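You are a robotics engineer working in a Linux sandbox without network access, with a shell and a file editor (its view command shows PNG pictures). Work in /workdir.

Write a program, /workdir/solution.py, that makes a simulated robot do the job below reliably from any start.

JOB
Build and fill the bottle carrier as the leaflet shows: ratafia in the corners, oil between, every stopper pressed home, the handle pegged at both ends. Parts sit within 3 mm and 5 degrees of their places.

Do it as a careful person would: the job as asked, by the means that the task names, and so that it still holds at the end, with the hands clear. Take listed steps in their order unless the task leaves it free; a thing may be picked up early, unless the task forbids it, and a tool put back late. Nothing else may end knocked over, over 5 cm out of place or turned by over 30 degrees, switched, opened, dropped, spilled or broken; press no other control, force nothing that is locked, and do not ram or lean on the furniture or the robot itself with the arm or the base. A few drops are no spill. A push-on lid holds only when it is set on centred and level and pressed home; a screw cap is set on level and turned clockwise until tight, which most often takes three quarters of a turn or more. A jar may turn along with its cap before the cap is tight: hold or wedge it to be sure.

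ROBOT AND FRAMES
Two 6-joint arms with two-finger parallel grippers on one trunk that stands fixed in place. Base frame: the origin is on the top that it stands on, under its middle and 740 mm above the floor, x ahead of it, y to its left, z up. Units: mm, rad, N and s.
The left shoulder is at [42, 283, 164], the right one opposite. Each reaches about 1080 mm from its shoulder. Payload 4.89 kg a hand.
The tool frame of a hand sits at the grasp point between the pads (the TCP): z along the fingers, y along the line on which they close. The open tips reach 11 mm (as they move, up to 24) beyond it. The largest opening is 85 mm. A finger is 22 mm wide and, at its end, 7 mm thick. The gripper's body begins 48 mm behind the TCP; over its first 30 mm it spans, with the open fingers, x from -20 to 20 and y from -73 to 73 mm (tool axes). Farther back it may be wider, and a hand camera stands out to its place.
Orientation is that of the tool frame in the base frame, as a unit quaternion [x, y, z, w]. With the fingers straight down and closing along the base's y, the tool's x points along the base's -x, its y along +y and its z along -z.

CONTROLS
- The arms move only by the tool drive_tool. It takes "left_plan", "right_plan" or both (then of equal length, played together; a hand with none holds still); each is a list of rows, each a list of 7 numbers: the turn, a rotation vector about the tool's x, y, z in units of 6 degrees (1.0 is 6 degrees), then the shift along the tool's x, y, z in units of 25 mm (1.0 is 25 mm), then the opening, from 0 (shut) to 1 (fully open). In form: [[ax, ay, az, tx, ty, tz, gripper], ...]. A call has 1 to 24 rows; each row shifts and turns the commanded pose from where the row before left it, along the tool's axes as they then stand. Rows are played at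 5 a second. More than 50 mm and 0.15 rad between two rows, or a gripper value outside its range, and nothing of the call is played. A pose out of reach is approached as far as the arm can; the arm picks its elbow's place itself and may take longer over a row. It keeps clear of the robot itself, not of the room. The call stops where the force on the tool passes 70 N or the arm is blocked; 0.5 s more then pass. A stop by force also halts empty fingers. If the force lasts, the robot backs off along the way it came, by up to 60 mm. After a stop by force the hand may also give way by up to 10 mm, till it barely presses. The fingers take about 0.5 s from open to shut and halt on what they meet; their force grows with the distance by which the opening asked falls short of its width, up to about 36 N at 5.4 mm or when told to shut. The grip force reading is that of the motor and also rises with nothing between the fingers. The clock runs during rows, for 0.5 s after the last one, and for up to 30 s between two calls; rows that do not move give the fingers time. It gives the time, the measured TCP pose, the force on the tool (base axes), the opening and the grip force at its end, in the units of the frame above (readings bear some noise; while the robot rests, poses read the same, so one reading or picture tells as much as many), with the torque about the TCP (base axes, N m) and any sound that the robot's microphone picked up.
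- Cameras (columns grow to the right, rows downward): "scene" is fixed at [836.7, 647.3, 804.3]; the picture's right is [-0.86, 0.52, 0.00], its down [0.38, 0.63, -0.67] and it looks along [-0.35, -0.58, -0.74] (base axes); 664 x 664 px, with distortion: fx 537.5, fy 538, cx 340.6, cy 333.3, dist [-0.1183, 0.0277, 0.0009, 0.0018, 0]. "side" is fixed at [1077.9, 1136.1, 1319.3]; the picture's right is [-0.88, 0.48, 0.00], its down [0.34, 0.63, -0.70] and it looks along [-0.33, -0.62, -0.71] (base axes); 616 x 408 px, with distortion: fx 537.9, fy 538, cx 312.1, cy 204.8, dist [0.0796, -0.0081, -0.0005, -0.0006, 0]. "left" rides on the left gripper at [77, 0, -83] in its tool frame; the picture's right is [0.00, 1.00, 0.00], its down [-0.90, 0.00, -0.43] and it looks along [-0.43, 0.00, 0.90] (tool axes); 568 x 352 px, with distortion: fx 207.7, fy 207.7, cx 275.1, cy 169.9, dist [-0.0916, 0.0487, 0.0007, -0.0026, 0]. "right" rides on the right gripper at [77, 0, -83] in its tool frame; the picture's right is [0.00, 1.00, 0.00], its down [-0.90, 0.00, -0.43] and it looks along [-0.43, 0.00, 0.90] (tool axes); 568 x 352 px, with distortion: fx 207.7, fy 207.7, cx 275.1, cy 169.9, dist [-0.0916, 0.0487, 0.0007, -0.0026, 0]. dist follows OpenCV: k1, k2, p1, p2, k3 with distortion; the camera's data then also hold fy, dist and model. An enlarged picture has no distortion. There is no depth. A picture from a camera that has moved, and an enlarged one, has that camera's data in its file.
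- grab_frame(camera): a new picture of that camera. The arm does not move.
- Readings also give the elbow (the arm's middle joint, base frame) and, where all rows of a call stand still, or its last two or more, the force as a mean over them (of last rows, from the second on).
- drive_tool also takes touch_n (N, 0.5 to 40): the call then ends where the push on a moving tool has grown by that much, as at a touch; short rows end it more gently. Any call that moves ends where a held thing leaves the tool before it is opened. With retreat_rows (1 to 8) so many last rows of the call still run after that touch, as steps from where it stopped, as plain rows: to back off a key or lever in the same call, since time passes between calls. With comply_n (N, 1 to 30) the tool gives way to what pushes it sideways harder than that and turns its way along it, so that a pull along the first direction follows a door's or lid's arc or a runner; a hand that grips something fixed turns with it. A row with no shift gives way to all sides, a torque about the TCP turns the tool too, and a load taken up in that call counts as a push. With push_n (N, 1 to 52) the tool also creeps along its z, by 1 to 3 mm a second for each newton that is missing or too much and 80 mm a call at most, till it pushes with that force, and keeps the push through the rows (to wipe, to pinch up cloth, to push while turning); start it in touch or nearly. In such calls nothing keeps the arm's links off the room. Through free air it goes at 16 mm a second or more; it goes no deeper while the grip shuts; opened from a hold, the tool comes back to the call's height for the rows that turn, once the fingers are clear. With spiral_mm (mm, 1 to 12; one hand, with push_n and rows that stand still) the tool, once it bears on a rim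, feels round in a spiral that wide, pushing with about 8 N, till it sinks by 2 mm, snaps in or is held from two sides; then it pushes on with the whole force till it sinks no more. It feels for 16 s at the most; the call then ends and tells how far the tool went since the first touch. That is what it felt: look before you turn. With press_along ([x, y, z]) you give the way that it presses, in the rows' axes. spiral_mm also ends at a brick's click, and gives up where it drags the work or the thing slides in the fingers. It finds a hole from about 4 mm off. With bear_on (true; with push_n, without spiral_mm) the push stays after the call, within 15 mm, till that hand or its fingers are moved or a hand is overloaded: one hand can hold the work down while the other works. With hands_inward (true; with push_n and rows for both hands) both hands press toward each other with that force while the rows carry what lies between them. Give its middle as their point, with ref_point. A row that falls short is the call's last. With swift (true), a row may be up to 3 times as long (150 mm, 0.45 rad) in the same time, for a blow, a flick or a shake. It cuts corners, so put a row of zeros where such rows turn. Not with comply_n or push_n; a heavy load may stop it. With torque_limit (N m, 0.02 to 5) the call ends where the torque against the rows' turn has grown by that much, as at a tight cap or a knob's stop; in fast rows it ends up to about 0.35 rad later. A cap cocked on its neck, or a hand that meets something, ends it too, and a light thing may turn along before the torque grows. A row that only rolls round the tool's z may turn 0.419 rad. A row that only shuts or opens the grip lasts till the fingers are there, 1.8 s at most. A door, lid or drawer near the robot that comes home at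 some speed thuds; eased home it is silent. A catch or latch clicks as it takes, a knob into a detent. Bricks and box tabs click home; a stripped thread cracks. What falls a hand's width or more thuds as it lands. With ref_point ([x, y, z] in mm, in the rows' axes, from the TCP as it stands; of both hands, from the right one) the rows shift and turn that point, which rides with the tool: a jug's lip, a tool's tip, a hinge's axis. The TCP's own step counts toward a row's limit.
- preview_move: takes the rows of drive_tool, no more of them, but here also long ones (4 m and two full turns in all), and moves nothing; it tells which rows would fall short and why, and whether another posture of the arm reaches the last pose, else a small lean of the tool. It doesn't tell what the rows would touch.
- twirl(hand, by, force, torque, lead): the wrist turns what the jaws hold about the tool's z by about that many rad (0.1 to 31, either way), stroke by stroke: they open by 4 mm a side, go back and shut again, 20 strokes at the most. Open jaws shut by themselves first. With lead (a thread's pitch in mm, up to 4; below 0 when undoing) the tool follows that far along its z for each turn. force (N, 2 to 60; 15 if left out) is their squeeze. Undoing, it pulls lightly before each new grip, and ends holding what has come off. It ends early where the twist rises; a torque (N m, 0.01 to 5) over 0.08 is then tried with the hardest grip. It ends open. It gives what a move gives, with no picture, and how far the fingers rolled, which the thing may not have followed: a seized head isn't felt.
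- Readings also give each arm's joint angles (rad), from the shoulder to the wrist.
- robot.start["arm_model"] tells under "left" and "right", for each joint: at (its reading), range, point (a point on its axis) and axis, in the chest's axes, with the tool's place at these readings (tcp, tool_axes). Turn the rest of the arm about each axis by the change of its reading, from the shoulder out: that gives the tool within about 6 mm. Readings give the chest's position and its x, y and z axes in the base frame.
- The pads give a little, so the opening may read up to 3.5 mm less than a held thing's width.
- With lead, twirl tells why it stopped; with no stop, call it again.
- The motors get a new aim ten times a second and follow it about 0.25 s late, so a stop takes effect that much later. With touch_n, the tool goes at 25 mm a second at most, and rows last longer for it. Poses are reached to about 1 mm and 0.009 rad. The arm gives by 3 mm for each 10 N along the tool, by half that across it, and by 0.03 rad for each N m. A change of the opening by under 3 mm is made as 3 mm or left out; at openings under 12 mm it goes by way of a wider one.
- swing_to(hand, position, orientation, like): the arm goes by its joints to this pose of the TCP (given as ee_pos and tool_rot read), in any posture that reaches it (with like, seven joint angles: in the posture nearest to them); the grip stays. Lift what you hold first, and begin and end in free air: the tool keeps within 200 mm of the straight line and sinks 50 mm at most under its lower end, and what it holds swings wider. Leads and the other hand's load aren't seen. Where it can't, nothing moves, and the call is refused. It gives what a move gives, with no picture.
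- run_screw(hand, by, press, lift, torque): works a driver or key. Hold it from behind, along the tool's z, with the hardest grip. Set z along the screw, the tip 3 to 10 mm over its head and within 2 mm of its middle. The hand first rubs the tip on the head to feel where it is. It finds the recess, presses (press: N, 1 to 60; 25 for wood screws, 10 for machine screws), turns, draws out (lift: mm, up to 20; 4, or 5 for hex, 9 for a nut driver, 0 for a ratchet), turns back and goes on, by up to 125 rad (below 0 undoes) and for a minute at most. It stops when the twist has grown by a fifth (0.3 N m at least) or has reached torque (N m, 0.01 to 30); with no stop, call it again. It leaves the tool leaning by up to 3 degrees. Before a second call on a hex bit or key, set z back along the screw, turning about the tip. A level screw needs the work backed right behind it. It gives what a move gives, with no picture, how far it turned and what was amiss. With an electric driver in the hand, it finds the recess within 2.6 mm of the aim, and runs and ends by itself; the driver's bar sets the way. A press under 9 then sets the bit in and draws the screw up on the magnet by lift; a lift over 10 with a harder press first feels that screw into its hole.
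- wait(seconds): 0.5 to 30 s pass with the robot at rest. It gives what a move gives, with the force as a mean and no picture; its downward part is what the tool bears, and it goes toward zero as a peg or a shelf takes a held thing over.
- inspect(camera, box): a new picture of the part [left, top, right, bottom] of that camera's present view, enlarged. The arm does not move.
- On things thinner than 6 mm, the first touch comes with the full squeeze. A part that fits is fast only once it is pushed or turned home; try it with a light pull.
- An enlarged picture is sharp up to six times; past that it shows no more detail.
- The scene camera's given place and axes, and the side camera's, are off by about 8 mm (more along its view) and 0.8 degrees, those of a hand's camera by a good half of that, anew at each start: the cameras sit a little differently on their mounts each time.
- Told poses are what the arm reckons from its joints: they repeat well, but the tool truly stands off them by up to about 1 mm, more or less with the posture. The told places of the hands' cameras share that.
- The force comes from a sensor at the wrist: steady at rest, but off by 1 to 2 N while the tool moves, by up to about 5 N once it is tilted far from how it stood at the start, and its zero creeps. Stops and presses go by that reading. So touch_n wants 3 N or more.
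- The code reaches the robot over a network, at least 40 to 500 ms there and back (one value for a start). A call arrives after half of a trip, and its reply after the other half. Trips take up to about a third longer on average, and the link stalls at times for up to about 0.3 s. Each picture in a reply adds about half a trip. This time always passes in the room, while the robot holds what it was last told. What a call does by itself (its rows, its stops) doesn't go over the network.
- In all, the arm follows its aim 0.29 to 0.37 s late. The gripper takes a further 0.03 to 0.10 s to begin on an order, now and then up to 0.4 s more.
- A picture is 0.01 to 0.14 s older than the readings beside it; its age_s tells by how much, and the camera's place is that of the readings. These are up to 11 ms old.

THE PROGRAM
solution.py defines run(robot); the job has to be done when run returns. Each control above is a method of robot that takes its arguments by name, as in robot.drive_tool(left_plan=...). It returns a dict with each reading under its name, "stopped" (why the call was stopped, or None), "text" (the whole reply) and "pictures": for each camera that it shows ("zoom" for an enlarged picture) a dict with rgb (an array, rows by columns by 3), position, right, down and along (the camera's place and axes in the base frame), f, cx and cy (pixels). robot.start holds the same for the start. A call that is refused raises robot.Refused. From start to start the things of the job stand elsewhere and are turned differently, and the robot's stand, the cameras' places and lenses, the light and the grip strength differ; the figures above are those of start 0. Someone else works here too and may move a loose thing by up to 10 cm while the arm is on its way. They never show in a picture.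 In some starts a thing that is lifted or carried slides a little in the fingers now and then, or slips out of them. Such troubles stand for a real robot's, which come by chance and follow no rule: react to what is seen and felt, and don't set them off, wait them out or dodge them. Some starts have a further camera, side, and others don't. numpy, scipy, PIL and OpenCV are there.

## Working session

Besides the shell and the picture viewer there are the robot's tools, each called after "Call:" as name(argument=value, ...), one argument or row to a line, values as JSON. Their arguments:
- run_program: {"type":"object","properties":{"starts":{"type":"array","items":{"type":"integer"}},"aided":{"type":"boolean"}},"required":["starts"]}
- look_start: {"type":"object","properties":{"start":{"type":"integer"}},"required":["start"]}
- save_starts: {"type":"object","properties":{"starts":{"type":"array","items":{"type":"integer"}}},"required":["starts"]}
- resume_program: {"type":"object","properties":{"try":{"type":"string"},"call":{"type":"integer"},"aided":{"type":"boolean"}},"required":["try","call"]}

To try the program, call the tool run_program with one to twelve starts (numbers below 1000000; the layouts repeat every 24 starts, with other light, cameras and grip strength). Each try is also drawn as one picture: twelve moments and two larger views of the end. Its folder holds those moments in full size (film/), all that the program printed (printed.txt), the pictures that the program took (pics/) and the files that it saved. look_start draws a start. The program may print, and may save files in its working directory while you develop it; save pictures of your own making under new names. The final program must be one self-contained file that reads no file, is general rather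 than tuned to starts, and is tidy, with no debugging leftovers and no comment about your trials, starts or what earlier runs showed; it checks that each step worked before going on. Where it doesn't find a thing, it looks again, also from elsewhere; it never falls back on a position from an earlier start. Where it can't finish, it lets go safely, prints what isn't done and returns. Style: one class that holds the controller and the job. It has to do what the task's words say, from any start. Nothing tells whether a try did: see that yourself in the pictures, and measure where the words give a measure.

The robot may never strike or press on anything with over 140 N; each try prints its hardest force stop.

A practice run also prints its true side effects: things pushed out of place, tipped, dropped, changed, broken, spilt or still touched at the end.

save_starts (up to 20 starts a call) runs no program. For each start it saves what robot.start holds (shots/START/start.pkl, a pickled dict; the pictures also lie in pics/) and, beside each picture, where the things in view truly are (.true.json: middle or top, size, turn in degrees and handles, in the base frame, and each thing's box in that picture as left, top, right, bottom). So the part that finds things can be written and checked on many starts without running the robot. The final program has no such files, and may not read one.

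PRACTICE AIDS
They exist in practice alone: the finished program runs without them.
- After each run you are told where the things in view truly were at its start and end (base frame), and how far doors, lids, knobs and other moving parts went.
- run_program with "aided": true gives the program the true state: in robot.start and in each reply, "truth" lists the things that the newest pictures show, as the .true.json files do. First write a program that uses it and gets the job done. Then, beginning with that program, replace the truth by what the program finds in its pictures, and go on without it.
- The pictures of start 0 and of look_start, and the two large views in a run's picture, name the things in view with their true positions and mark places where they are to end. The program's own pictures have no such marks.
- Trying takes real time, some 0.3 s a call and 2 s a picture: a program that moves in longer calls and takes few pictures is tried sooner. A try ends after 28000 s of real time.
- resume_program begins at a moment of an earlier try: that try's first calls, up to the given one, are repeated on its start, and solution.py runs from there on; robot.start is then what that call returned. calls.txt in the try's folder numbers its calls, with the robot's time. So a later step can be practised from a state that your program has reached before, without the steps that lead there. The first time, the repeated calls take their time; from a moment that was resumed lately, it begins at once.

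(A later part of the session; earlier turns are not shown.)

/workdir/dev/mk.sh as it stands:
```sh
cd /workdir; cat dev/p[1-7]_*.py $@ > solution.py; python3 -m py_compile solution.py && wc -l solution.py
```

```bash
cd /workdir; cat dev/p5_*.py
```

```text
# ---------------------------------------------------------------- the controller and the job

OPEN = 85.0
HIGH = 430.0
AMPLE = 22.0
LIFT = 35.0
WIDE_BOX, PADS_BOX = (85, 0, 465, 235), (145, 150, 405, 311)
TRIES = 4
# Where a part's tip tries to enter, in rounds with a new look before each.
OFFSETS = np.array([[(0, 0), (0, 0), (0.5, 0), (-0.5, 0), (0, 0.5)], [(0, 0), (0, -0.5), (0.9, 0.4), (-0.9, -0.4), (-0.4, 0.9)],
                    [(0.4, -0.9), (1.4, 0), (-1.4, 0), (0, 1.3), (0, -1.3)]])
HOLDERS = {"long divider": "rack", "short divider": "rack", "cork": "tray", "handle": "stand"}


class Trouble(Exception):
    """A step did not work out."""


class CarrierJob:
    def __init__(self, robot):
        self.robot = robot
        self.read = robot.start
        chest = shift(*robot.start["chest position"])
        chest[:3, :3] = np.array(robot.start["chest axes"], float).T
        self.arms = {hand: self.arm_from(robot.start["arm_model"][hand], chest) for hand in HANDS}
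        self.aim = {hand: self.tool(hand) for hand in HANDS}
        self.jaws = {hand: OPEN for hand in HANDS}
        self.load = {hand: None for hand in HANDS}
        self.mount = {hand: CAMERA.copy() for hand in HANDS}
        self.lens = {hand: robot.start["pictures"][hand] for hand in HANDS}
        self.told_mount = {hand: [inv(self.tool(hand)) @ camera_pose(self.lens[hand])] for hand in HANDS}
        self.skins = {}
        self.things = []
        self.walls = walls(np.inf, True) + walls(np.inf, False)[1:]
        self.table = None
        self.carrier = None
        self.seats = seats()

    # ------------------------------------------------------------ readings

    @staticmethod
    def arm_from(model, chest):
        tool = shift(*model["tcp"])
        tool[:3, :3] = Rotation.from_matrix(np.array(model["tool_axes"], float).T).as_matrix()
        spheres = arm_spheres(model)
        return Bag(at=np.array(model["at"], float), range=np.array(model["range"], float), tool=chest @ tool,
                   points=apply(chest, model["point"]), axes=unit(np.array(model["axis"], float) @ chest[:3, :3].T),
                   links=spheres[:, 0].astype(int), middles=apply(chest, spheres[:, 1:4]), radii=spheres[:, 4])

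    def tool(self, hand):
        pose = shift(*self.read[hand + "_ee_pos"])
        pose[:3, :3] = Rotation.from_quat(self.read[hand + "_tool_rot"]).as_matrix()
        return pose

    def angles(self, hand):
        return np.array(self.read[hand + "_joint angles"], float)

    def force(self, hand):
        return np.array(self.read[hand + "_force"], float)

    def width(self, hand):
        return max(self.read[hand + "_width"], 0.0)

    @staticmethod
    def other(hand):
        return HANDS[hand == HANDS[0]]

    def all_of(self, kind, where=None):
        return [t for t in self.things if t.kind == kind and where in (None, t.where)]

    # ------------------------------------------------------------ keeping clear

    def blocks_of(self, *kinds):
        return [b for t in self.things if t.kind in kinds for b in placed(t.pose, SHAPES[t.kind].blocks)]

    def obstacles(self, skip=()):
        things = [t for t in self.things if t.where != "hand" and not any(t is s for s in skip)]
        return POST + self.walls + [b for t in things for b in placed(t.pose, SHAPES[t.kind].blocks)]

    def spheres(self, hand, angles):
        """The middles and radii of the spheres round an arm, the hand's last."""
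        arm = self.arms[hand]
        poses = link_poses(arm, angles)
        links = poses[arm.links]
        middles = (links[:, :3, :3] @ arm.middles[..., None])[..., 0] + links[:, :3, 3]
        middles = np.vstack([middles, apply(poses[-1] @ arm.tool, HAND_SPHERES[:, :3])])
        return middles, np.r_[arm.radii, HAND_SPHERES[:, 3]]

    def hand_skin(self, width):
        if round(width) not in self.skins:
            self.skins[round(width)] = skin(hand_blocks(round(width)) + CAMERA_BODY, 11)
        return self.skins[round(width)]

    def arm_room(self, hand, angles, packed, rival):
        """How near an arm's links come to the packed blocks, to its own hand and to the other arm."""
        if angles is None:
            return -np.inf
        middles, radii = self.spheres(hand, angles)
        links, last = slice(0, -len(HAND_SPHERES)), slice(-len(HAND_SPHERES) - 6, None)
        upper = np.flatnonzero(self.arms[hand].links <= 1)
        room = (distances(packed, middles[links]) - radii[links]).min()
        room = min(room, gap((middles[upper], radii[upper]), (middles[last], radii[last])))
        return room if rival is None else min(room, gap((middles, radii), rival) - 12)

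    def gauge(self, hand, width, blocks, carried=None, rival=None):
        """A function that tells how much room, up to AMPLE, the arm, the hand and its load have at a pose."""
        packed, own = pack(blocks), self.hand_skin(width)
        points = own if carried is None else np.vstack([own, carried])
        cells, cell_of = np.unique(np.round(points / 30) * 30, axis=0, return_inverse=True)

        def room(pose, angles):
            least = min(AMPLE, self.arm_room(hand, angles, packed, rival), apply(pose, own)[:, 2].min() + 6)
            close = distances(packed, apply(pose, cells)) < least + 26
            if close.any():
                near = [column[close.any(axis=1)] for column in packed]
                least = min(least, distances(near, apply(pose, points[close.any(axis=0)[cell_of.ravel()]])).min())
            return least

        return Bag(hand=hand, room=room, lowest=lambda pose: apply(pose, points)[:, 2].min(), laden=carried is not None)

    def present_gauge(self, hand):
        return self.gauge(hand, self.jaws[hand], self.obstacles(), self.carried(hand), self.rival(hand))

    def posture(self, hand, pose):
        """The joint angles for a pose, whichever way the wrist has to turn to get there."""
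        arm = self.arms[hand]
        seed = arm.at.copy()
        seed[-1] += wrap(heading_of(pose) - heading_of(arm.tool)) * np.sign(arm.axes[-1, 2])
        return follow(arm, seed, pose, unwind=True)

    def postures(self, hand, angles, poses):
        """The joint angles at poses that follow closely on one another; None from where they are out of reach."""
        for pose in poses:
            angles = None if angles is None else follow(self.arms[hand], angles, pose)
            yield angles

    def room(self, gauge, poses, enough=0.0):
        """The least room along the poses; the search ends once it is not enough."""
        least = AMPLE
        for pose, angles in zip(poses, self.postures(gauge.hand, self.posture(gauge.hand, poses[0]), poses)):
            least = min(least, gauge.room(pose, angles))
            if least <= enough:
                break
        return least

    def carried(self, hand):
        thing = self.load[hand]
        return None if thing is None else apply(thing.grip, SHAPES[thing.kind].skin)

    def rival(self, hand, pose=None):
        """The spheres round the other arm as it stands, or as it would with its tool at a pose."""
        other = self.other(hand)
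        return self.spheres(other, self.angles(other) if pose is None else self.posture(other, pose))

    def home(self, hand):
        base = self.arms[hand].points[0]
        return hand_pose([base[0] + 350, base[1] * 0.61, HIGH + 80])

    def corners(self, gauge, start, goal):
        """Poses that a way may pass: above its ends, farther out, toward the other arm, and at home."""
        base, home = self.arms[gauge.hand].points[0], self.home(gauge.hand)
        poses = [start, goal] + [home] * (not gauge.laden)
        for end in (start, goal):
            out = unit((end[:3, 3] - base) * [1, 1, 0])
            rises = [45] + [z - gauge.lowest(end) for z in (155, 210, 290) if z > gauge.lowest(end) + 10]
            asides = (0 * X, out * 110, out * 220, out * -90, Y * -120 * np.sign(base[1]))
            poses += [shift(*aside + Z * rise) @ end for rise in rises for aside in asides]
            poses.append(shift(*(home - end)[:3, 3]) @ end)
        return [Bag(pose=pose, low=gauge.lowest(pose), heading=heading_of(pose), rows=None) for pose in poses]

    def stretch(self, gauge, a, b, ends):
        """The rows from one corner to the next and by how much they lack good room; None if they are not clear."""
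        if not hasattr(b, "angles"):
            b.angles = self.posture(gauge.hand, b.pose)
            b.room = gauge.room(b.pose, b.angles)
        allowed = lambda pose, slope: min(end.room - 2 + np.linalg.norm((pose - end.pose)[:3, 3]) * slope for end in ends)
        if b.room < min(4, allowed(b.pose, 0.025)):
            return None
        spin = (b.angles[-1] - a.angles[-1]) * np.sign(self.arms[gauge.hand].axes[-1, 2])
        laps = round((spin - wrap(b.heading - a.heading)) / (2 * np.pi))
        pace = 20 if min(a.low, b.low) < 190 and apart(a.pose, b.pose) > 20 else 30 if gauge.laden else 48
        rows, lack = line(a.pose, b.pose, pace, 0.11 if gauge.laden else 0.14, laps, ease=True), 0.0
        for pose, angles in zip(rows, self.postures(gauge.hand, a.angles, rows)):
            room = gauge.room(pose, angles)
            if room < min(4, allowed(pose, 0.025)):
                return None
            lack = max(lack, min(15, allowed(pose, 0.08)) - room)
        return rows, lack

    def route(self, gauge, start, goal):
        """The rows' poses on a clear way, or None. Short ways that pass above the bottles are preferred."""
        corners = self.corners(gauge, start, goal)
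        first, last = ends = corners[:2]
        for end in ends:
            end.angles = self.posture(gauge.hand, end.pose)
            end.room = gauge.room(end.pose, end.angles)
        if last.room < 0 or first.angles is None:
            return None
        length = lambda a, b: np.linalg.norm((a.pose - b.pose)[:3, 3]) + 40 * (a is not b)
        risk = lambda a, b: apart(a.pose, b.pose) * np.interp(min(a.low, b.low), (140, 154, 209), (3, 0.5, 0))
        queue = [(0.0, 0, 0, 0.0, [])]
        while queue:
            guess, here, before, cost, rows = heapq.heappop(queue)
            corner = corners[here]
            if corner.rows is None and rows is None:
                found = self.stretch(gauge, corners[before], corner, ends)
                if found:
                    toll = 25 * found[1]
                    heapq.heappush(queue, (guess + toll, here, before, cost + toll, corners[before].rows + found[0]))
            elif corner.rows is None:
                corner.rows = rows
                if corner is last:
                    return rows
                for k, then in enumerate(corners):
                    total = cost + length(corner, then) + risk(corner, then)
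                    heapq.heappush(queue, (total + 1.2 * length(then, last), k, here, total, None))
        return None

    # ------------------------------------------------------------ moving

    def drive(self, hand, poses, width=None, **options):
        """Plays the poses as rows; returns why the robot stopped, or None."""
        if len(self.clear_part(hand, poses)) < len(poses):
            raise Trouble(f"the {hand} arm has no room for its move")
        self.jaws[hand] = self.jaws[hand] if width is None else width
        for first in range(0, len(poses), 24):
            chain = [self.aim[hand]] + poses[first:first + 24]
            steps = [step_of(inv(a) @ b) for a, b in zip(chain, chain[1:])]
            rows = [np.r_[s[3:] / (6 * DEG), s[:3] / 25, self.jaws[hand] / OPEN].tolist() for s in steps]
            self.read = self.call("drive_tool", **{hand + "_plan": rows}, **options)
            stopped = self.read["stopped"]
            self.aim[hand] = self.tool(hand) if stopped else chain[-1]
            if stopped and "row's line" in stopped:
                way = unit(chain[-1][:3, 3] - chain[0][:3, 3])
                self.aim[hand] = shift(*way * (way @ (self.tool(hand) - chain[0])[:3, 3])) @ chain[0]
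            self.check_loads()
            if stopped:
                return stopped
        return None

    def call(self, control, **arguments):
        try:
            return getattr(self.robot, control)(**arguments)
        except self.robot.Refused as refusal:
            raise Trouble(f"{control} was refused: {refusal}") from None

    def check_loads(self):
        """Notices a part that has left the fingers."""
        for hand, thing in self.load.items():
            if thing and self.width(hand) < thing.grasp.thick / 2:
                thing.where, self.load[hand] = "fixed" if thing is self.carrier else "lost", None
                self.things = [t for t in self.things if t.where != "lost"]
                raise Trouble(f"the {thing.kind} slipped out of the fingers")

    def move(self, hand, goal, width=None, pace=25.0):
        """A straight move that ends at rest in free air."""
        self.glide(hand, line(self.aim[hand], goal, pace, 0.11, ease=True), width)

    def glide(self, hand, poses, width=None):
        stopped = self.drive(hand, poses + poses[-1:], width)
        error = step_of(inv(self.aim[hand]) @ self.tool(hand))
        astray = np.linalg.norm(error[:3]) + 100 * np.linalg.norm(error[3:])
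        self.aim[hand] = self.aim[hand] @ nudge(error * (1.0 if astray > 2.5 else 0.3))
        if stopped or astray > 15:
            raise Trouble(f"the {hand} hand did not get where it was sent: {stopped}")

    def clear_part(self, hand, poses):
        """The first of the poses, for as long as the arm's links stay clear."""
        packed, rival, angles = pack(self.obstacles()), self.rival(hand), self.angles(hand)
        limit = min(self.arm_room(hand, angles, packed, rival), 0) - 2
        clear = [self.arm_room(hand, at, packed, rival) > limit for at in self.postures(hand, angles, poses)]
        return poses[:(clear + [False]).index(False)]

    def rise(self, hand, height):
        """Lifts a hand straight up by that much, or as far as its arm has room."""
        poses = self.clear_part(hand, line(self.aim[hand], shift(z=height) @ self.aim[hand], 15, ease=True))
        if height > 0 and poses:
            self.glide(hand, poses)

    def go(self, hand, goal, width=None):
        """Takes the hand to the goal round everything known, if there is a way; returns whether there was."""
        poses = self.route(self.present_gauge(hand), self.aim[hand], goal)
        if poses:
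            self.glide(hand, poses, width)
        return bool(poses)

    def travel(self, hand, goal):
        if not self.go(hand, goal):
            self.make_way(hand)
            if not self.go(hand, goal):
                raise Trouble(f"no clear way for the {hand} hand")

    def park(self, hand):
        """Takes a hand up and aside, keeping what it holds upright; returns whether it is there."""
        goal = self.home(hand)
        if self.load[hand]:
            goal = shift(*(goal - self.aim[hand])[:3, 3]) @ self.aim[hand]
        return np.linalg.norm((goal - self.aim[hand])[:3, 3]) < 10 or self.go(hand, goal)

    def make_way(self, hand):
        """Parks the other hand; this one goes first if it has to."""
        if not self.park(self.other(hand)):
            self.park(hand)
            self.park(self.other(hand))

    def set_jaws(self, hand, width):
        self.drive(hand, [self.aim[hand]] * 3, width)

    def settle(self, hand, goal, tolerance=0.6, tip=(0, 0, 0), back=Z):
        """Corrects the aim until a point of the tool really stands as it would at the goal.

        The joints stick on small steps, so each correction comes in anew from a little way back.
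        """
        for _ in range(4):
            miss = apply(goal, tip) - apply(self.tool(hand), tip)
            twist = step_of(inv(self.tool(hand)) @ goal)[3:]
            twist *= abs(twist) > np.array([0.45, 0.45, 0.22]) * DEG
            if np.linalg.norm(miss - 0.7 * back * (back @ miss)) < tolerance and not twist.any():
                return
            gain = 1.0 if np.linalg.norm(miss) > 1.5 else 0.7
            aim = shift(*miss * gain) @ self.aim[hand] @ shift(*tip) @ turn(twist * 0.8) @ shift(*-np.array(tip))
            if self.drive(hand, line(self.aim[hand], shift(*back * 5) @ aim, 10, 0.05) + [shift(*back * 2) @ aim, aim, aim]):
                raise Trouble(f"the {hand} hand was stopped while it was aiming")

    def feel(self, hand, way, force, pace=4.0):
        """Moves by the way (base axes) until the push has grown by the force; returns whether it did."""
        stopped = self.drive(hand, line(self.aim[hand], shift(*way) @ self.aim[hand], pace), touch_n=force)
        return stopped is not None

    # ------------------------------------------------------------ looking

    def camera(self, hand):
        return self.tool(hand) @ self.mount[hand]

    def snap(self, hand, box):
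        """An enlarged picture of a part of the hand camera's view."""
        picture = self.call("inspect", camera=hand, box=[int(round(v)) for v in box])["pictures"]["zoom"]
        told = camera_pose(picture)
        self.told_mount[hand].append(inv(self.tool(hand)) @ told)
        usual = CAMERA @ nudge(np.median([step_of(inv(CAMERA) @ m) for m in self.told_mount[hand]], axis=0))
        tool = told @ inv(usual)
        blockers = placed(tool, hand_blocks(self.width(hand) - 2.4 * bool(self.load[hand])))
        blockers += placed(self.tool(self.other(hand)), hand_blocks(self.width(self.other(hand))) + CAMERA_BODY)
        for side in HANDS:
            upper = np.flatnonzero(self.arms[side].links <= 1)[::2]
            middles, radii = self.spheres(side, self.angles(side))
            blockers += [(shift(*middles[k]), np.full(3, 0.85 * radii[k]), False) for k in upper]
        view = make_view(picture, tool @ self.mount[hand], blockers)
        view.hand, view.tool = hand, tool
        return view

    def look(self, hand, points, border=8.0):
        """A picture that just holds the points, with a border (mm) round them."""
        lens = self.lens[hand]
        local = apply(inv(self.camera(hand)), points)
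        local[:, 2] = np.maximum(local[:, 2], 20)
        rays = np.vstack([local + [x, y, 0] for x in (-border, border) for y in (-border, border)])
        rays = np.clip(rays[:, :2] / rays[:, 2:], -1.6, 1.6)
        k1, k2 = lens.get("dist", np.zeros(2))[:2]
        square = (rays ** 2).sum(axis=1, keepdims=True)
        pixels = rays * (1 + k1 * square + k2 * square ** 2) * lens["f"] + [lens["cx"], lens["cy"]]
        size = np.array(lens["rgb"].shape[1::-1], float)
        low, high = np.clip(pixels.min(axis=0), 0, size), np.clip(pixels.max(axis=0), 0, size)
        half = size / 2 * np.clip(((high - low) / size).max(), 1 / 5, 1)
        middle = np.clip((low + high) / 2, half, size - half)
        return self.snap(hand, np.r_[middle - half, middle + half])

    def facing(self, hand, point, distance, heading, lean, above=0.15):
        """The tool's pose from which the camera sees the point at that distance, just above its middle."""
        pose = hand_pose([0, 0, 0], heading, lean)
        camera = pose @ self.mount[hand]
        return shift(*(point - camera[:3, :3] @ unit(Z - Y * above) * distance - camera[:3, 3])) @ pose
```

```bash
cd /workdir; sed -n 1,250p dev/p6_*.py
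```

```text
    # ------------------------------------------------------------ finding the things

    def scan(self, spots_and_headings, pad_views=None):
        """Wide pictures from high above the table, by each empty hand in turn on its own side."""
        views = []
        for hand, side in zip(HANDS, SIDES):
            if self.load[hand]:
                continue
            self.make_way(hand)
            for x, y, heading in spots_and_headings:
                if self.go(hand, hand_pose([x, side * y, HIGH], side * heading * DEG), OPEN):
                    views.append(self.snap(hand, WIDE_BOX))
                    if pad_views is not None and y > 200:
                        pad_views.append(self.snap(hand, PADS_BOX))
            self.park(hand)
        return views

    def calibrate_cameras(self, views, pad_views):
        """Finds how each camera really sits on its hand."""
        own = lambda some, hand: [view for view in some if view.hand == hand]
        for view in pad_views:
            view.blockers = []
        for hand in HANDS:
            for view in own(pad_views, hand):
                view.pose = CAMERA
            self.mount[hand] = inv(fit(PADS, np.eye(4), own(pad_views, hand), [13, 13, 13, 0, 0, 0]).pose) @ CAMERA
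        for view in views + pad_views:
            view.pose = view.tool @ self.mount[view.hand]
        for carrier, _ in spots("carrier", views, TABLE, table_top(views), POST, 2):
            mounts = {hand: calibrate(self.mount[hand], own(pad_views, hand), own(views, hand), carrier) for hand in HANDS}
            if all(mount is not None for mount in mounts.values()):
                self.mount = mounts
                return True
        return False

    def take_stock(self, views):
        """Renews the list of things from wide pictures; returns whether all that is needed is there."""
        self.table = table_top(views) if self.table is None else self.table
        bases = [b for arm in self.arms.values() for b in placed(flat(*arm.points[0][:2]), [drum(85, 0, 100)])]
        for kind in ("leaflet", "carrier"):
            for pose in find(kind, views, TABLE, self.table, POST + bases, 1):
                if not self.all_of(kind):
                    self.things.append(Bag(kind=kind, pose=pose, where="fixed"))
                for thing in self.all_of(kind, "fixed"):
                    change = yaw_of(pose) - yaw_of(thing.pose)
                    self.place(thing, pose @ turn(Z * (wrap(change, SIGNS[kind].period) - change)))
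            for view in views:
                view.blockers += self.blocks_of("leaflet")
        if not self.all_of("leaflet") or not self.all_of("carrier"):
            return False
        self.carrier = self.all_of("carrier")[0]
        self.walls = walls(self.table[..., 0].max(), abs(yaw_of(self.all_of("leaflet")[0].pose)) < np.pi / 2)
        old = [t for t in self.things if t.where == "table"]
        self.things = [t for t in self.things if t.where != "table"]
        complete = True
        for kind in ("handle", "long divider", "short divider", "cork", "bottle", "peg"):
            needed = sum(seat.kind == kind for seat in self.seats) - len(self.all_of(kind))
            known = self.obstacles(skip=self.all_of(HOLDERS.get(kind))) + bases
            poses = find(kind, views, TABLE, self.table, known, needed) if needed else []
            for pose in poses:
                self.things.append(Bag(kind=kind, pose=pose, where="table", oil=kind == "bottle" and holds_oil(views, pose)))
            for pose in poses if kind in HOLDERS else ():
                if all(apart(pose, holder.pose) > 10 for holder in self.all_of(HOLDERS[kind])):
                    self.things.append(Bag(kind=HOLDERS[kind], pose=flat(*pose[:2, 3], yaw_of(pose)), where="fixed"))
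            unseen = [t for t in old if t.kind == kind and all(apart(t.pose, pose) > 15 for pose in poses)]
            self.things += unseen[:needed - len(poses)]
            complete &= len(self.all_of(kind)) == sum(seat.kind == kind for seat in self.seats)
        return complete

    def survey(self):
        """Looks the whole table over, and again from other places if something is missing."""
        first = self.carrier is None
        pad_views = [] if first else None
        views = self.scan([(430, 265, h) for h in (120, 0, -120)] + [(440, 130, h) for h in (-179, -60, 60)], pad_views)
        calibrated = not first or self.calibrate_cameras(views, pad_views)
        if calibrated and self.take_stock(views):
            return
        x = 330 if self.carrier is None else np.clip(self.carrier.pose[0, 3] + 70, 270, 540)
        views += self.scan([(x, 110, h) for h in (90, -30, -150)] + [(x, 260, h) for h in (-170, -50, 70)])
        if calibrated or self.calibrate_cameras(views, pad_views):
            self.take_stock(views)
        if self.carrier is None:
            raise Trouble("the carrier or the leaflet was not found")

    def place(self, thing, pose):
        """Notes a thing's new pose; what sits in the carrier goes with it."""
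        for inside in self.things if thing is self.carrier else ():
            if inside.where == "carrier":
                inside.pose = pose @ inv(thing.pose) @ inside.pose
        thing.pose = pose

    def in_the_way(self, thing):
        """The blocks that may hide a thing."""
        held = [b for hand in HANDS if self.load[hand] and self.load[hand] is not thing
                for b in placed(self.tool(hand) @ self.load[hand].grip, SHAPES[self.load[hand].kind].blocks)]
        return self.obstacles(skip=[thing]) + held

    def measure(self, hand, thing, span=None, view=None):
        """Fits a thing to a close picture; it must be about where it was expected."""
        part = SHAPES[thing.kind]
        view = view or self.look(hand, apply(thing.pose, part.skin), 12)
        span = HANDLING[thing.kind].loose if span is None else span
        result = fit(part, thing.pose, [view], span, blockers=self.in_the_way(thing))
        if result.share < 0.5 or result.count < 20:
            self.things = [t for t in self.things if t is not thing or t.where != "table"]
            raise Trouble(f"the {thing.kind} is not where it should be")
        self.place(thing, result.pose)

    def measure_grip(self, hand, views):
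        """Fits the held part to pictures."""
        thing, tool = self.load[hand], self.tool(hand)
        part, span = SHAPES[thing.kind], HANDLING[thing.kind].held
        pinch = apply(inv(thing.grip), [0, 0, tip_reach(self.width(hand)) - 10])
        across = apply(inv(thing.grip), Y) - apply(inv(thing.grip), 0 * Y)
        if not span[5]:
            thing.grip = thing.grip @ turn(Z * np.arctan2(-across[0], across[1]))
        result = fit(part, tool @ thing.grip, views, span, pivot=pinch, blockers=self.obstacles())
        if result.share < 0.45 or result.count < 20:
            raise Trouble(f"the {thing.kind} was not seen in the fingers")
        thing.grip = inv(tool) @ result.pose

    # ------------------------------------------------------------ taking

    def planning_gauge(self, hand, width, skip, carried=None):
        """A gauge for work that is done with the other hand parked."""
        return self.gauge(hand, width, self.obstacles(skip), carried, self.rival(hand, self.home(self.other(hand))))

    def ease_of(self, gauge, pose, way):
        """How good a pose is, with the straight way from it: ample room first, then a natural posture."""
        room = self.room(gauge, [shift(*way * t) @ pose for t in (0, 0.25, 0.6, 1)], 1.0)
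        if room <= 1.0:
            return -np.inf
        base, wrist = abs(self.posture(gauge.hand, pose)[[0, -1]])
        return 10 * min(room, 14) ** 0.5 - 1.5 * wrist - 8 * base - 40 * max(wrist - 2.75, 0) - 14 * tilt_of(pose)

    def holds(self, things, hands, grasps=None, pose=None):
        """The ways to take one of the things, where it is or at the pose; the easiest first."""
        found = []
        for thing, hand in ((thing, hand) for thing in things for hand in hands):
            gauges = {}
            for grasp in grasps or HANDLING[thing.kind].grasps:
                gauge = gauges[grasp.opening] = gauges.get(grasp.opening) or self.planning_gauge(hand, grasp.opening, [thing])
                at = (thing.pose if pose is None else pose) @ grasp.pose
                found.append(Bag(ease=self.ease_of(gauge, at, Z * LIFT), hand=hand, thing=thing, grasp=grasp,
                                 grip=inv(grasp.pose), gauge=gauge, lifted=shift(z=LIFT) @ at))
        return sorted((hold for hold in found if hold.ease > -np.inf), key=lambda hold: -hold.ease)

    def can_fetch(self, hold):
        return self.route(hold.gauge, self.home(hold.hand), hold.lifted) is not None

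    def can_bring(self, hold, *stops):
        """Whether the hand has a way along the stops with the thing in it."""
        gauge = self.planning_gauge(hold.hand, hold.grasp.thick, [hold.thing], apply(hold.grip, SHAPES[hold.thing.kind].skin))
        return all(self.route(gauge, a, b) for a, b in zip((hold.lifted,) + stops, stops) if not np.allclose(a, b))

    def best_target(self, hold, seat):
        """The ease of the best way round in which a held part is brought into its seat, and that place."""
        way, pose = HANDLING[seat.kind], self.carrier.pose @ seat.pose
        skip = [hold.thing, self.bottle_under(seat) if seat.kind == "cork" else None]
        gauge = self.planning_gauge(hold.hand, hold.grasp.thick + 8, skip)
        options = [(self.ease_of(gauge, pose @ spin @ inv(hold.grip), pose[:3, :3] @ way.entry), spin) for spin in way.turns]
        for ease, spin in sorted(options, key=lambda option: -option[0])[:3]:
            stops = [pose @ shift(*off) @ spin @ inv(hold.grip) for off in (way.lookout, way.entry)]
            if ease > -np.inf and self.can_bring(hold, *stops):
                return ease, seat.pose @ spin
        return -np.inf, None

    def bottle_under(self, seat):
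        return next(s.part for s in self.seats if s.kind == "bottle" and apart(s.pose, seat.pose) < 1)

    def suiting(self, seat):
        return [thing for thing in self.all_of(seat.kind, "table") if thing.oil == seat.oil]

    def choose(self, seat, things, pose=None):
        """The hold on one of the things that serves a seat best, or None."""
        def serves(hold):
            hold.ease += self.best_target(hold, seat)[0]
            return hold.ease > -np.inf and self.can_fetch(hold)

        holds = filter(serves, self.holds(things, HANDS, pose=pose))
        return max(islice(holds, 3), key=lambda hold: hold.ease, default=None)

    def pick(self, hold):
        """Looks at a thing once more, takes it and lifts it clear."""
        hand, thing, grasp = hold.hand, hold.thing, hold.grasp
        self.make_way(hand)
        if self.jaws[hand] != grasp.opening:
            self.set_jaws(hand, grasp.opening)
        higher = [shift(z=(HANDLING[thing.kind].hover - LIFT) * share) @ hold.lifted for share in (1, 0.5)]
        if not any(self.room(hold.gauge, [hold.lifted, pose]) > 4 and self.go(hand, pose) for pose in higher):
            self.travel(hand, hold.lifted)
        self.measure(hand, thing)
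        goal = thing.pose @ grasp.pose
        self.move(hand, shift(z=32) @ goal)
        self.settle(hand, shift(z=32) @ goal, 0.8)
        if self.feel(hand, -Z * 32, 6, 5):
            raise Trouble(f"the fingers met something on the way to the {thing.kind}")
        self.settle(hand, goal, 0.8)
        grip = inv(self.tool(hand)) @ thing.pose
        self.set_jaws(hand, 0)
        if not -4.2 < self.width(hand) - grasp.thick < 2.5:
            self.set_jaws(hand, grasp.opening)
            raise Trouble(f"the fingers did not close on the {thing.kind}")
        thing.grasp, thing.grip = grasp, shift(y=-(grip @ grasp.pose)[1, 3]) @ grip
        thing.where, self.load[hand] = "hand", thing
        self.move(hand, shift(z=LIFT) @ self.aim[hand], pace=12)

    def let_go(self, hand, where, width, back):
        """Opens the fingers and draws them back."""
        thing, self.load[hand] = self.load[hand], None
        thing.where = where
        self.place(thing, self.tool(hand) @ thing.grip)
        self.set_jaws(hand, width)
        self.move(hand, shift(*back) @ self.aim[hand], pace=15)

    # ------------------------------------------------------------ making room

    def free_places(self, thing, yaws, margin):
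        """Poses on the bare table, the nearest to the thing's own first."""
        blocks, points = self.obstacles([thing]), SHAPES[thing.kind].skin
        points = points[::len(points) // 400 + 1]
        arm = np.linalg.norm(points[:, :2], axis=1).max()
        steps = [(x, y, yaw) for x in range(-260, 261, 20) for y in range(-260, 261, 20) for yaw in yaws]
        for x, y, yaw in sorted(steps, key=lambda step: np.hypot(*step[:2]) + arm * abs(step[2])):
            pose = flat(thing.pose[0, 3] + x, thing.pose[1, 3] + y, yaw_of(thing.pose) + yaw, -points[:, 2].min())
            near = [b for b in blocks if apart(b[0], pose) < arm + margin + np.linalg.norm(b[1])]
            if within(self.table, pose[:2, 3]) > arm + 10 and distance_to(near + POST, apply(pose, points)).min() > margin:
                yield pose

    def set_down(self, hand, pose):
        """Puts what the hand holds on the table."""
        thing = self.load[hand]
        self.travel(hand, shift(z=LIFT) @ pose @ inv(thing.grip))
        self.settle(hand, shift(z=LIFT) @ pose @ inv(thing.grip))
        self.feel(hand, -Z * (LIFT + 6), 4, 3)
        self.let_go(hand, "fixed" if thing is self.carrier else "table", thing.grasp.opening, Z * LIFT)
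        self.place(thing, flat(*thing.pose[:2, 3], yaw_of(thing.pose), pose[2, 3]))
        self.rise(hand, HANDLING[thing.kind].hover - LIFT)
        self.measure(hand, thing)

    def relocate(self, thing, grasps, places):
        """Moves a thing to the first of the places that a hand can take it to; returns whether there was one."""
        holds = list(islice(filter(self.can_fetch, self.holds([thing], HANDS, grasps)), 8))
        for pose in places if holds else ():
            for hold in holds:
                down = pose @ hold.grasp.pose
                if self.ease_of(hold.gauge, down, Z * LIFT) > -np.inf and self.can_bring(hold, shift(z=LIFT) @ down):
                    self.pick(hold)
                    self.set_down(hold.hand, pose)
                    return True
```

```bash
cd /workdir; sed -n 250,490p dev/p6_*.py; cat dev/x_dev.py; cat dev/res.py; cat dev/show.py
```

```text
                    return True
        return False

    def make_room(self):
        """Moves the empty carrier if the hands could not get at its two ends once it is full."""
        way = HANDLING["peg"]
        grip = inv(way.grasps[0].pose)
        tall, low = POST + self.walls + self.blocks_of("leaflet"), self.blocks_of("rack", "tray", "stand") + POST
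        gauges = [(self.gauge(hand, 30, tall, rival=self.rival(hand, self.home(self.other(hand)))),
                   self.gauge(hand, 30, low, apply(grip, SHAPES["peg"].skin))) for hand in HANDS]

        def open_end(place, margin):
            poses = [place @ shift(*off) @ inv(grip) for off in (0 * X, way.entry, (way.entry + way.lookout) / 2, way.lookout)]
            return any(self.room(wide, poses, margin) > margin and self.room(near, poses[:2]) > 3
                       and abs(self.posture(wide.hand, poses[0])[-1]) < 2.9 for wide, near in gauges)

        will_do = lambda carrier, margin: all(open_end(carrier @ seat.pose, margin) for seat in self.seats[-2:])
        if will_do(self.carrier.pose, 5):
            return
        for margin in (14, 7):
            places = self.free_places(self.carrier, np.arange(-90, 91, 10) * DEG, margin - 1)
            if self.relocate(self.carrier, None, (pose for pose in places if will_do(pose, margin))):
                return
        raise Trouble("there is no room to work at the carrier's ends")

    def bring_to_hand(self, seat):
        """Moves a part that no hand can take as it lies, or a bottle that stands in its way."""
        for thing in self.suiting(seat):
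            if thing.kind == "peg":
                places = islice(self.free_places(thing, np.arange(-180, 180, 30) * DEG, 25), 600)
                handy = (pose for pose in places if any(hold.ease > 12 for hold in self.holds([thing], HANDS, pose=pose))
                         and self.choose(seat, [thing], pose))
                if self.relocate(thing, PEG_PINCHES, handy):
                    return
        for thing in self.suiting(seat):
            for bottle in sorted(self.all_of("bottle", "table"), key=lambda b: apart(b.pose, thing.pose)):
                away = (pose for pose in self.free_places(bottle, [0], 40) if apart(pose, thing.pose) > 170)
                if 0 < apart(bottle.pose, thing.pose) < 150 and self.relocate(bottle, None, away):
                    return
        raise Trouble(f"no {seat.kind} was found within reach")

    # ------------------------------------------------------------ putting

    def watch(self, hand, points, normal, later):
        """Takes the free hand to where its camera sees the points best, facing along the normal.

        It stays clear of the working hand's later poses. Returns whether there was such a place.
        """
        free = self.other(hand)
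        rival = [np.concatenate(column) for column in zip(*(self.rival(free, pose) for pose in [self.aim[hand]] + later))]
        gauge = self.gauge(free, OPEN, self.obstacles(), rival=rival)
        blocks = self.obstacles(skip=[self.carrier]) + placed(self.tool(hand), hand_blocks(self.width(hand)) + CAMERA_BODY)
        options = []
        for heading in np.arange(-180, 180, 15) * DEG:
            for lean, distance in ((30, 340), (15, 340), (0, 340), (30, 450), (12, 450), (-5, 450)):
                pose = self.facing(free, points.mean(axis=0), distance, heading, lean * DEG)
                if self.room(gauge, [pose]) > 15:
                    seen = 1 - hidden((pose @ self.mount[free])[:3, 3], points, blocks).mean()
                    square = min(abs(np.cos(heading) * normal[0] + np.sin(heading) * normal[1]), 0.8)
                    effort = abs(self.posture(free, pose) - self.angles(free)).sum()
                    options.append((3 * seen + 2 * square + lean * DEG - distance / 500 - 0.06 * effort, pose))
        return any(self.go(free, pose, OPEN) for _, pose in sorted(options, key=lambda option: -option[0])[:6])

    def sight(self, hand, watched):
        """Measures the carrier and the part that hangs over it, with the free hand's camera too if it watches."""
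        shape, held = SHAPES["carrier"], apply(self.tool(hand), self.carried(hand))
        self.measure(hand, self.carrier)
        views = [self.look(hand, held, 12)]
        if watched:
            view = self.look(self.other(hand), np.vstack([apply(self.carrier.pose, shape.skin), held[held[:, 2] < 150]]), 8)
            span = [3, 3, 2, 0.2 * DEG, 0.2 * DEG, 0.5 * DEG]
            seen = fit(shape, self.carrier.pose, [view], span, (0, 0, RIM), self.in_the_way(self.carrier))
            if seen.share > 0.4 and seen.count > 60:
                view.pose = self.carrier.pose @ inv(seen.pose) @ view.pose
                views.append(view)
        self.measure_grip(hand, views)

    def over(self, hand, target, way):
        """The tool's pose that holds the part that way (base axes) off its place in the carrier."""
        return shift(*way) @ self.carrier.pose @ target @ inv(self.load[hand].grip)

    def short_of(self, hand, target, back=Z):
        """How far the held part still is from its place."""
        return back @ (self.tool(hand) @ self.load[hand].grip - self.carrier.pose @ target)[:3, 3]

    def slide_in(self, hand, target, back, depth, slack, offsets, tip=(0, 0, 0)):
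        """Moves the held part into its place against the direction back; returns whether it got there.

        Where its tip meets the rim, it draws back and tries the next offset.
        """
        across = unit(np.cross(back, (self.carrier.pose @ target)[:3, 1]))
        for first, second in offsets:
            goal = self.over(hand, target, back * (depth + 3) + across * first + np.cross(back, across) * second)
            self.move(hand, goal, pace=8)
            self.settle(hand, goal, 0.4, apply(self.load[hand].grip, tip), back)
            if not self.feel(hand, -back * 8, 4, 1.5) or self.short_of(hand, target, back) < depth - 3:
                self.feel(hand, -back * (self.short_of(hand, target, back) + 3), 6, min(4, depth / 8))
            short = self.short_of(hand, target, back)
            if short < slack:
                return True
            self.move(hand, shift(*back * (depth + 7 - short)) @ self.aim[hand], pace=10)
        return False

    def approach(self, hand, seat, target):
        """Brings the held part to where it starts into its seat, after a look at the carrier from above the bottles."""
        way = HANDLING[seat.kind]
        off = lambda vector: self.over(hand, target, (self.carrier.pose @ seat.pose)[:3, :3] @ vector)
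        self.travel(hand, off(way.lookout))
        if not np.allclose(way.lookout, way.entry):
            self.measure(hand, self.carrier)
            self.travel(hand, off(way.entry))

    def put_board(self, hand, seat, target):
        """Slides a divider or the handle down into its grooves."""
        depth = RIM - seat.pose[2, 3]
        self.approach(hand, seat, target)
        ends = SHAPES[seat.kind].skin[SHAPES[seat.kind].skin[:, 2] < 40]
        place = self.carrier.pose @ target
        watched = self.watch(hand, apply(shift(z=depth + 10) @ place, ends), place[:3, 1], [self.over(hand, target, 0 * Z)])
        self.sight(hand, watched)
        for offsets in OFFSETS:
            self.move(hand, self.over(hand, target, Z * (depth + 7)))
            self.sight(hand, watched)
            if self.slide_in(hand, target, Z, depth, 2, offsets):
                return self.let_go(hand, "carrier", self.load[hand].grasp.thick + 12, Z * 70)
        raise Trouble(f"the {seat.kind} does not go in")

    def put_bottle(self, hand, seat, target):
        for offsets in OFFSETS:
            self.approach(hand, seat, target)
            self.sight(hand, False)
            self.move(hand, self.over(hand, target, Z * (BOTTLE_HEIGHT + 8)))
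            self.move(hand, self.over(hand, target, Z * (RIM + 6)), pace=15)
            if self.slide_in(hand, target, Z, RIM - FLOOR, 12, 2 * offsets[1:]):
                return self.let_go(hand, "carrier", 38, Z * 70)
        raise Trouble("the bottle does not go in")

    def put_cork(self, hand, seat, target):
        """Sets a cork into its bottle's mouth."""
        bottle = self.bottle_under(seat)
        on_bottle = lambda: inv(self.carrier.pose) @ flat(*bottle.pose[:2, 3], yaw_of(self.carrier.pose @ target), seat.pose[2, 3])
        for offsets in OFFSETS:
            self.approach(hand, seat, on_bottle())
            view = self.look(hand, np.vstack([apply(self.tool(hand), self.carried(hand)), bottle.pose[:3, 3] + Z * 95]), 14)
            self.measure_grip(hand, [view])
            mouth = fit(MOUTH, flat(*bottle.pose[:2, 3], 0, FLOOR), [view], [5, 5, 0, 0, 0, 0], blockers=self.in_the_way(bottle))
            if mouth.share < 0.5 or mouth.count < 30:
                raise Trouble("the bottle's mouth was not seen")
            bottle.pose = mouth.pose
            if self.slide_in(hand, on_bottle(), Z, SHANK, 5, 1.5 * offsets):
                return self.let_go(hand, "carrier", 36, Z * 24)
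        raise Trouble("the cork does not go in")

    def press_cork(self, seat):
        """Presses a cork home with shut fingers and feels how high it stands then."""
        cork, top = seat.part, seat.pose[2, 3] + CORK_HEIGHT
        hand = min(HANDS, key=lambda h: np.linalg.norm((self.tool(h) - cork.pose)[:3, 3]))
        self.make_way(hand)
        if self.jaws[hand]:
            self.set_jaws(hand, 0)
        above = hand_pose([*cork.pose[:2, 3], top + tip_reach(0) + 9], heading_of(self.aim[hand]))
        self.travel(hand, above)
        for force in (34, 40):
            self.feel(hand, -Z * 12, 4, 1.5)
            self.feel(hand, -Z * 22, force, 2)
            height = self.tool(hand)[2, 3] - tip_reach(0)
            seat.pressed = abs(height - top) < (2.5 if self.read.get("heard") or force == 40 else 0.4)
            self.move(hand, shift(z=35 if seat.pressed else 0) @ above, pace=12)
            if seat.pressed:
                cork.pose = flat(*cork.pose[:2, 3], 0, seat.pose[2, 3])
                return
        raise Trouble("a cork does not go home")

    def put_peg(self, hand, seat, target):
        """Pushes a peg through its socket and the handle's leg until its head meets the socket."""
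        outward = lambda: -(self.carrier.pose @ target)[:3, 0]
        for offsets in OFFSETS:
            self.approach(hand, seat, target)
            place = self.carrier.pose @ target
            view = self.look(hand, np.vstack([apply(self.tool(hand), self.carried(hand)), apply(place, X * 9)]), 10)
            self.measure_grip(hand, [view])
            hole = fit(HOLE, place, [view], [0, 3, 2.5, 0, 0, 0], blockers=self.in_the_way(self.carrier)[-2:])
            aimed = inv(self.carrier.pose) @ hole.pose if hole.share > 0.4 else target
            if self.slide_in(hand, aimed, outward(), PIN_TIP - 9, 1.5, 1.5 * offsets, X * PIN_TIP):
                return self.let_go(hand, "carrier", 30, outward() * 25 + Z * 10)
        raise Trouble("the peg does not go in")

    # ------------------------------------------------------------ the job

    def fill(self, seat):
        """Puts a part into a seat."""
        for _ in range(4):
            if not any(self.load.values()):
                hold = self.choose(seat, self.suiting(seat))
                self.pick(hold) if hold else self.bring_to_hand(seat)
        if not any(self.load.values()):
            raise Trouble(f"no {seat.kind} can be taken")
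        hand = next(hand for hand in HANDS if self.load[hand])
        thing = self.load[hand]
        put = {"bottle": self.put_bottle, "cork": self.put_cork, "peg": self.put_peg}.get(seat.kind, self.put_board)
        target = self.best_target(Bag(hand=hand, thing=thing, grasp=thing.grasp, grip=thing.grip, lifted=self.aim[hand]), seat)[1]
        if target is None:
            raise Trouble(f"there is no way to bring the {seat.kind} to its place")
        put(hand, seat, target)
        seat.part = thing

    def lift_hands(self):
        """Takes both hands straight up, clear of the things on the table."""
        for hand in HANDS:
            self.rise(hand, 200 - self.present_gauge(hand).lowest(self.aim[hand]))

    def build(self):
        """Does what is still to do, in the leaflet's order."""
        if not any(seat.part for seat in self.seats) and not any(self.load.values()):
            self.make_room()
        for seat in self.seats:
            if seat.part is None:
                self.fill(seat)
            if seat.kind == "cork" and not seat.pressed:
                self.press_cork(seat)

    def work(self):
        for _ in range(TRIES):
            try:
                self.lift_hands()
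                self.survey()
                self.build()
                break
            except Trouble as trouble:
                print("Trouble:", trouble)
        self.lift_hands()
        for hand in HANDS:
            self.park(hand)


def run(robot):
    CarrierJob(robot).work()


# ================================================================ development logging
import zlib as _zl, base64 as _b64, pickle as _pk, time as _tm, traceback as _tb, os as _os
_J = Bag(job=None, n=0, fits=[], views={}, checks={})
def _P(p): return '(%.1f %.1f %.1f|%.1f t%.1f)' % (*p[:3, 3], yaw_of(p) / DEG, tilt_of(p) / DEG)
def _F(v, n=1): return '[' + ' '.join('%.*f' % (n, x) for x in v) + ']'
_LOG = open('log.txt', 'w')
def _say(*a): print('%6.1f #%d' % (_J.job.read['t'], _J.n), *a, file=_LOG, flush=True)
_print = print
def print(*a, **k):
    if not k: _say('PRINT', *a)
    _print(*a, **k)
class _Robot:
    def __init__(s, r): s.r = r; s.start = r.start; s.Refused = r.Refused
    def __getattr__(s, k):
        def f(**kw):
            _J.n += 1
            return getattr(s.r, k)(**kw)
        return f
_fit = fit
def fit(part, guess, views, span, pivot=(0, 0, 0), blockers=(), budget=2500):
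    r = _fit(part, guess, views, span, pivot, blockers, budget)
    if budget != 600 and part is not PADS and _J.job.carrier is not None:
        name = ([k for k in SHAPES if SHAPES[k] is part] + ['other'])[0]
        d = step_of(shift(*-np.array(pivot, float)) @ inv(guess) @ r.pose @ shift(*pivot))
        _say('  fit%d %s %s sh %.2f n %d d' % (len(_J.fits), name, [v.id for v in views], r.share, r.count), _F(d[:3]), _F(d[3:] / DEG), _P(r.pose))
        _J.fits.append(dict(kind=name, guess=guess, pose=r.pose, span=span, pivot=pivot, blockers=list(blockers), views=[(v.id, v.pose) for v in views]))
    return r
def _wrap(name, before=None, after=None):
    old = getattr(CarrierJob, name)
    def new(s, *a, **k):
        if before: before(s, *a, **k)
        r = old(s, *a, **k)
        if after: after(s, r, *a, **k)
        return r
    setattr(CarrierJob, name, new)
def _snap(s, v, *a):
    v.id = len(_J.views)
    _J.views[v.id] = dict(jpg=cv2.imencode('.jpg', v.rgb, [1, 97])[1], f=v.f, centre=v.centre, hand=v.hand, tool=v.tool, blockers=list(v.blockers), mount=s.mount[v.hand], call=_J.n)
_wrap('snap', after=_snap)
_wrap('drive', after=lambda s, r, h, p, width=None, **o: (r or o or width is not None) and _say('  drive', h, o, 'w', width, '->', s.width(h), _P(s.tool(h)), 'F', _F(s.force(h)), (r or '').replace('the force on the tool changed by as much as was asked; the commanded pose now lies on the row', 'TOUCH')[:(34 if r and 'as much as' in r else 200)], ''))
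_wrap('drive', after=lambda s, r, *a, **k: [_say('  EXTRA', k, s.read[k]) for k in s.read if k not in _KNOWN and not any(w in k for w in ('mean force', 'joints allow', 'stopped in row'))])
_KNOWN = {'t', 'text', 'stopped', 'pictures', 'chest position', 'chest axes', 'truth'} | {h + '_' + k for h in HANDS for k in ('ee_pos', 'tool_rot', 'force', 'torque', 'width', 'grasp_force', 'joint angles', 'elbow')}
def _state(j): return _pk.dumps({k: ({h: {a: (np.zeros(b.shape, 'u1') if a == 'rgb' else b) for a, b in v[h].items()} for h in HANDS} if k == 'lens' else v) for k, v in vars(j).items() if k not in ('robot', 'skins', 'read', 'lift_hands', 'survey', 'work')})
def _check(s, *a): _J.checks[_J.n] = _zl.compress(_state(s)); _say('CHECK')
_wrap('fill', before=_check)
_wrap('make_room', before=_check)
_wrap('lift_hands', before=_check)
_wrap('pick', after=_check)
_wrap('drive', after=lambda s, r, h, *a, **k: getattr(_J, 'g', None) is not None and _J.e.append(_F(step_of(inv(s.tool(h)) @ _J.g)[:3], 1)))
_wrap('settle', before=lambda s, h, g, *a: vars(_J).update(n0=_J.n, g=g, e=[]), after=lambda s, r, h, g, *a: _say('  settle', ''.join(_J.e[:-1]), _F(step_of(inv(s.tool(h)) @ g)[:3], 2), _F(step_of(inv(s.tool(h)) @ g)[3:] / DEG, 2)))
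_wrap('pick', before=lambda s, o: _say('PICK', o.hand, o.thing.kind, _P(o.thing.pose), 'heading %.0f tilt %.0f' % (heading_of(o.lifted) / DEG, tilt_of(o.lifted) / DEG), 'cpu %.0f' % _tm.process_time()))
_wrap('watch', after=lambda s, r, h, *a: _say('  watch', r, _P(s.tool(s.other(h)))))
_wrap('slide_in', after=lambda s, r, h, t, b, *a: _say('  slide_in', r, 'short %.2f' % s.short_of(h, t, b)))
_wrap('take_stock', after=lambda s, r, *a: _say('STOCK', r, ' '.join(t.kind[:6] + _P(t.pose) for t in s.things if t.where == 'table' or t.kind in ('carrier', 'leaflet'))))
def run(robot):
    if '_RESUME' in globals():
        j = _J.job = CarrierJob.__new__(CarrierJob)
        vars(j).update(_pk.loads(_zl.decompress(_b64.b64decode(_RESUME[1]))), robot=_Robot(robot), skins={}, read=robot.start)
        _J.n = _RESUME[0]
        for old, new in zip(j.seats, seats()): old.pose = new.pose
        if '_patch' in globals(): _patch(j)
        _skip = {'lift_hands', 'survey'}
        for name in list(_skip):
            setattr(j, name, lambda name=name: delattr(j, name))
    else:
        j = _J.job = CarrierJob(_Robot(robot))
    try:
        j.work()
    except Exception:
        _say(_tb.format_exc()); _print(_tb.format_exc()[-500:])
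    _pk.dump(dict(checks=_J.checks, fits=_J.fits, views=_J.views, things=j.things, mount=j.mount, table=j.table, job={k: v for k, v in vars(j).items() if k not in ('robot', 'skins', 'lift_hands', 'survey', 'work', 'clear_part')}), open('dev.pkl', 'wb'))
# usage: res.py RUN CALL [extra files]: builds solution.py that resumes from that checkpoint
import sys,glob,pickle,zlib,base64,os,numpy as np
D=pickle.load(open(glob.glob(f'/workdir/runs/{sys.argv[1]}*/dev.pkl')[0],'rb')); n=int(sys.argv[2])
if n in D.get('checks',{}): z=D['checks'][n]
else:
    print('final state used; checks:',list(D.get('checks',{})))
    st={k:v for k,v in D['job'].items() if k!='read'}
    for h in st['lens']: st['lens'][h]['rgb']=np.zeros(st['lens'][h]['rgb'].shape,'u1')
    z=zlib.compress(pickle.dumps(st))
open('/tmp/x_res.py','w').write(f'_RESUME = ({n}, {base64.b64encode(z)!r})\n')
os.system('sh /workdir/dev/mk.sh dev/x_dev.py /tmp/x_res.py '+' '.join(sys.argv[3:]))
exec(open('/workdir/dev/lib.py').read())
ks=[int(a) for a in sys.argv[2:] if a.isdigit()]
o=dict(a.split('=') for a in sys.argv[2:] if '=' in a)
if 'raw' in o:
    D=dev(sys.argv[1]); mont([draw(dview(D,i),[],float(o.get('z',1))) for i in ks],int(o.get('c',3)))
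else: show(sys.argv[1],ks,int(o.get('c',3)),float(o.get('z',1)),'guess' in o)
```

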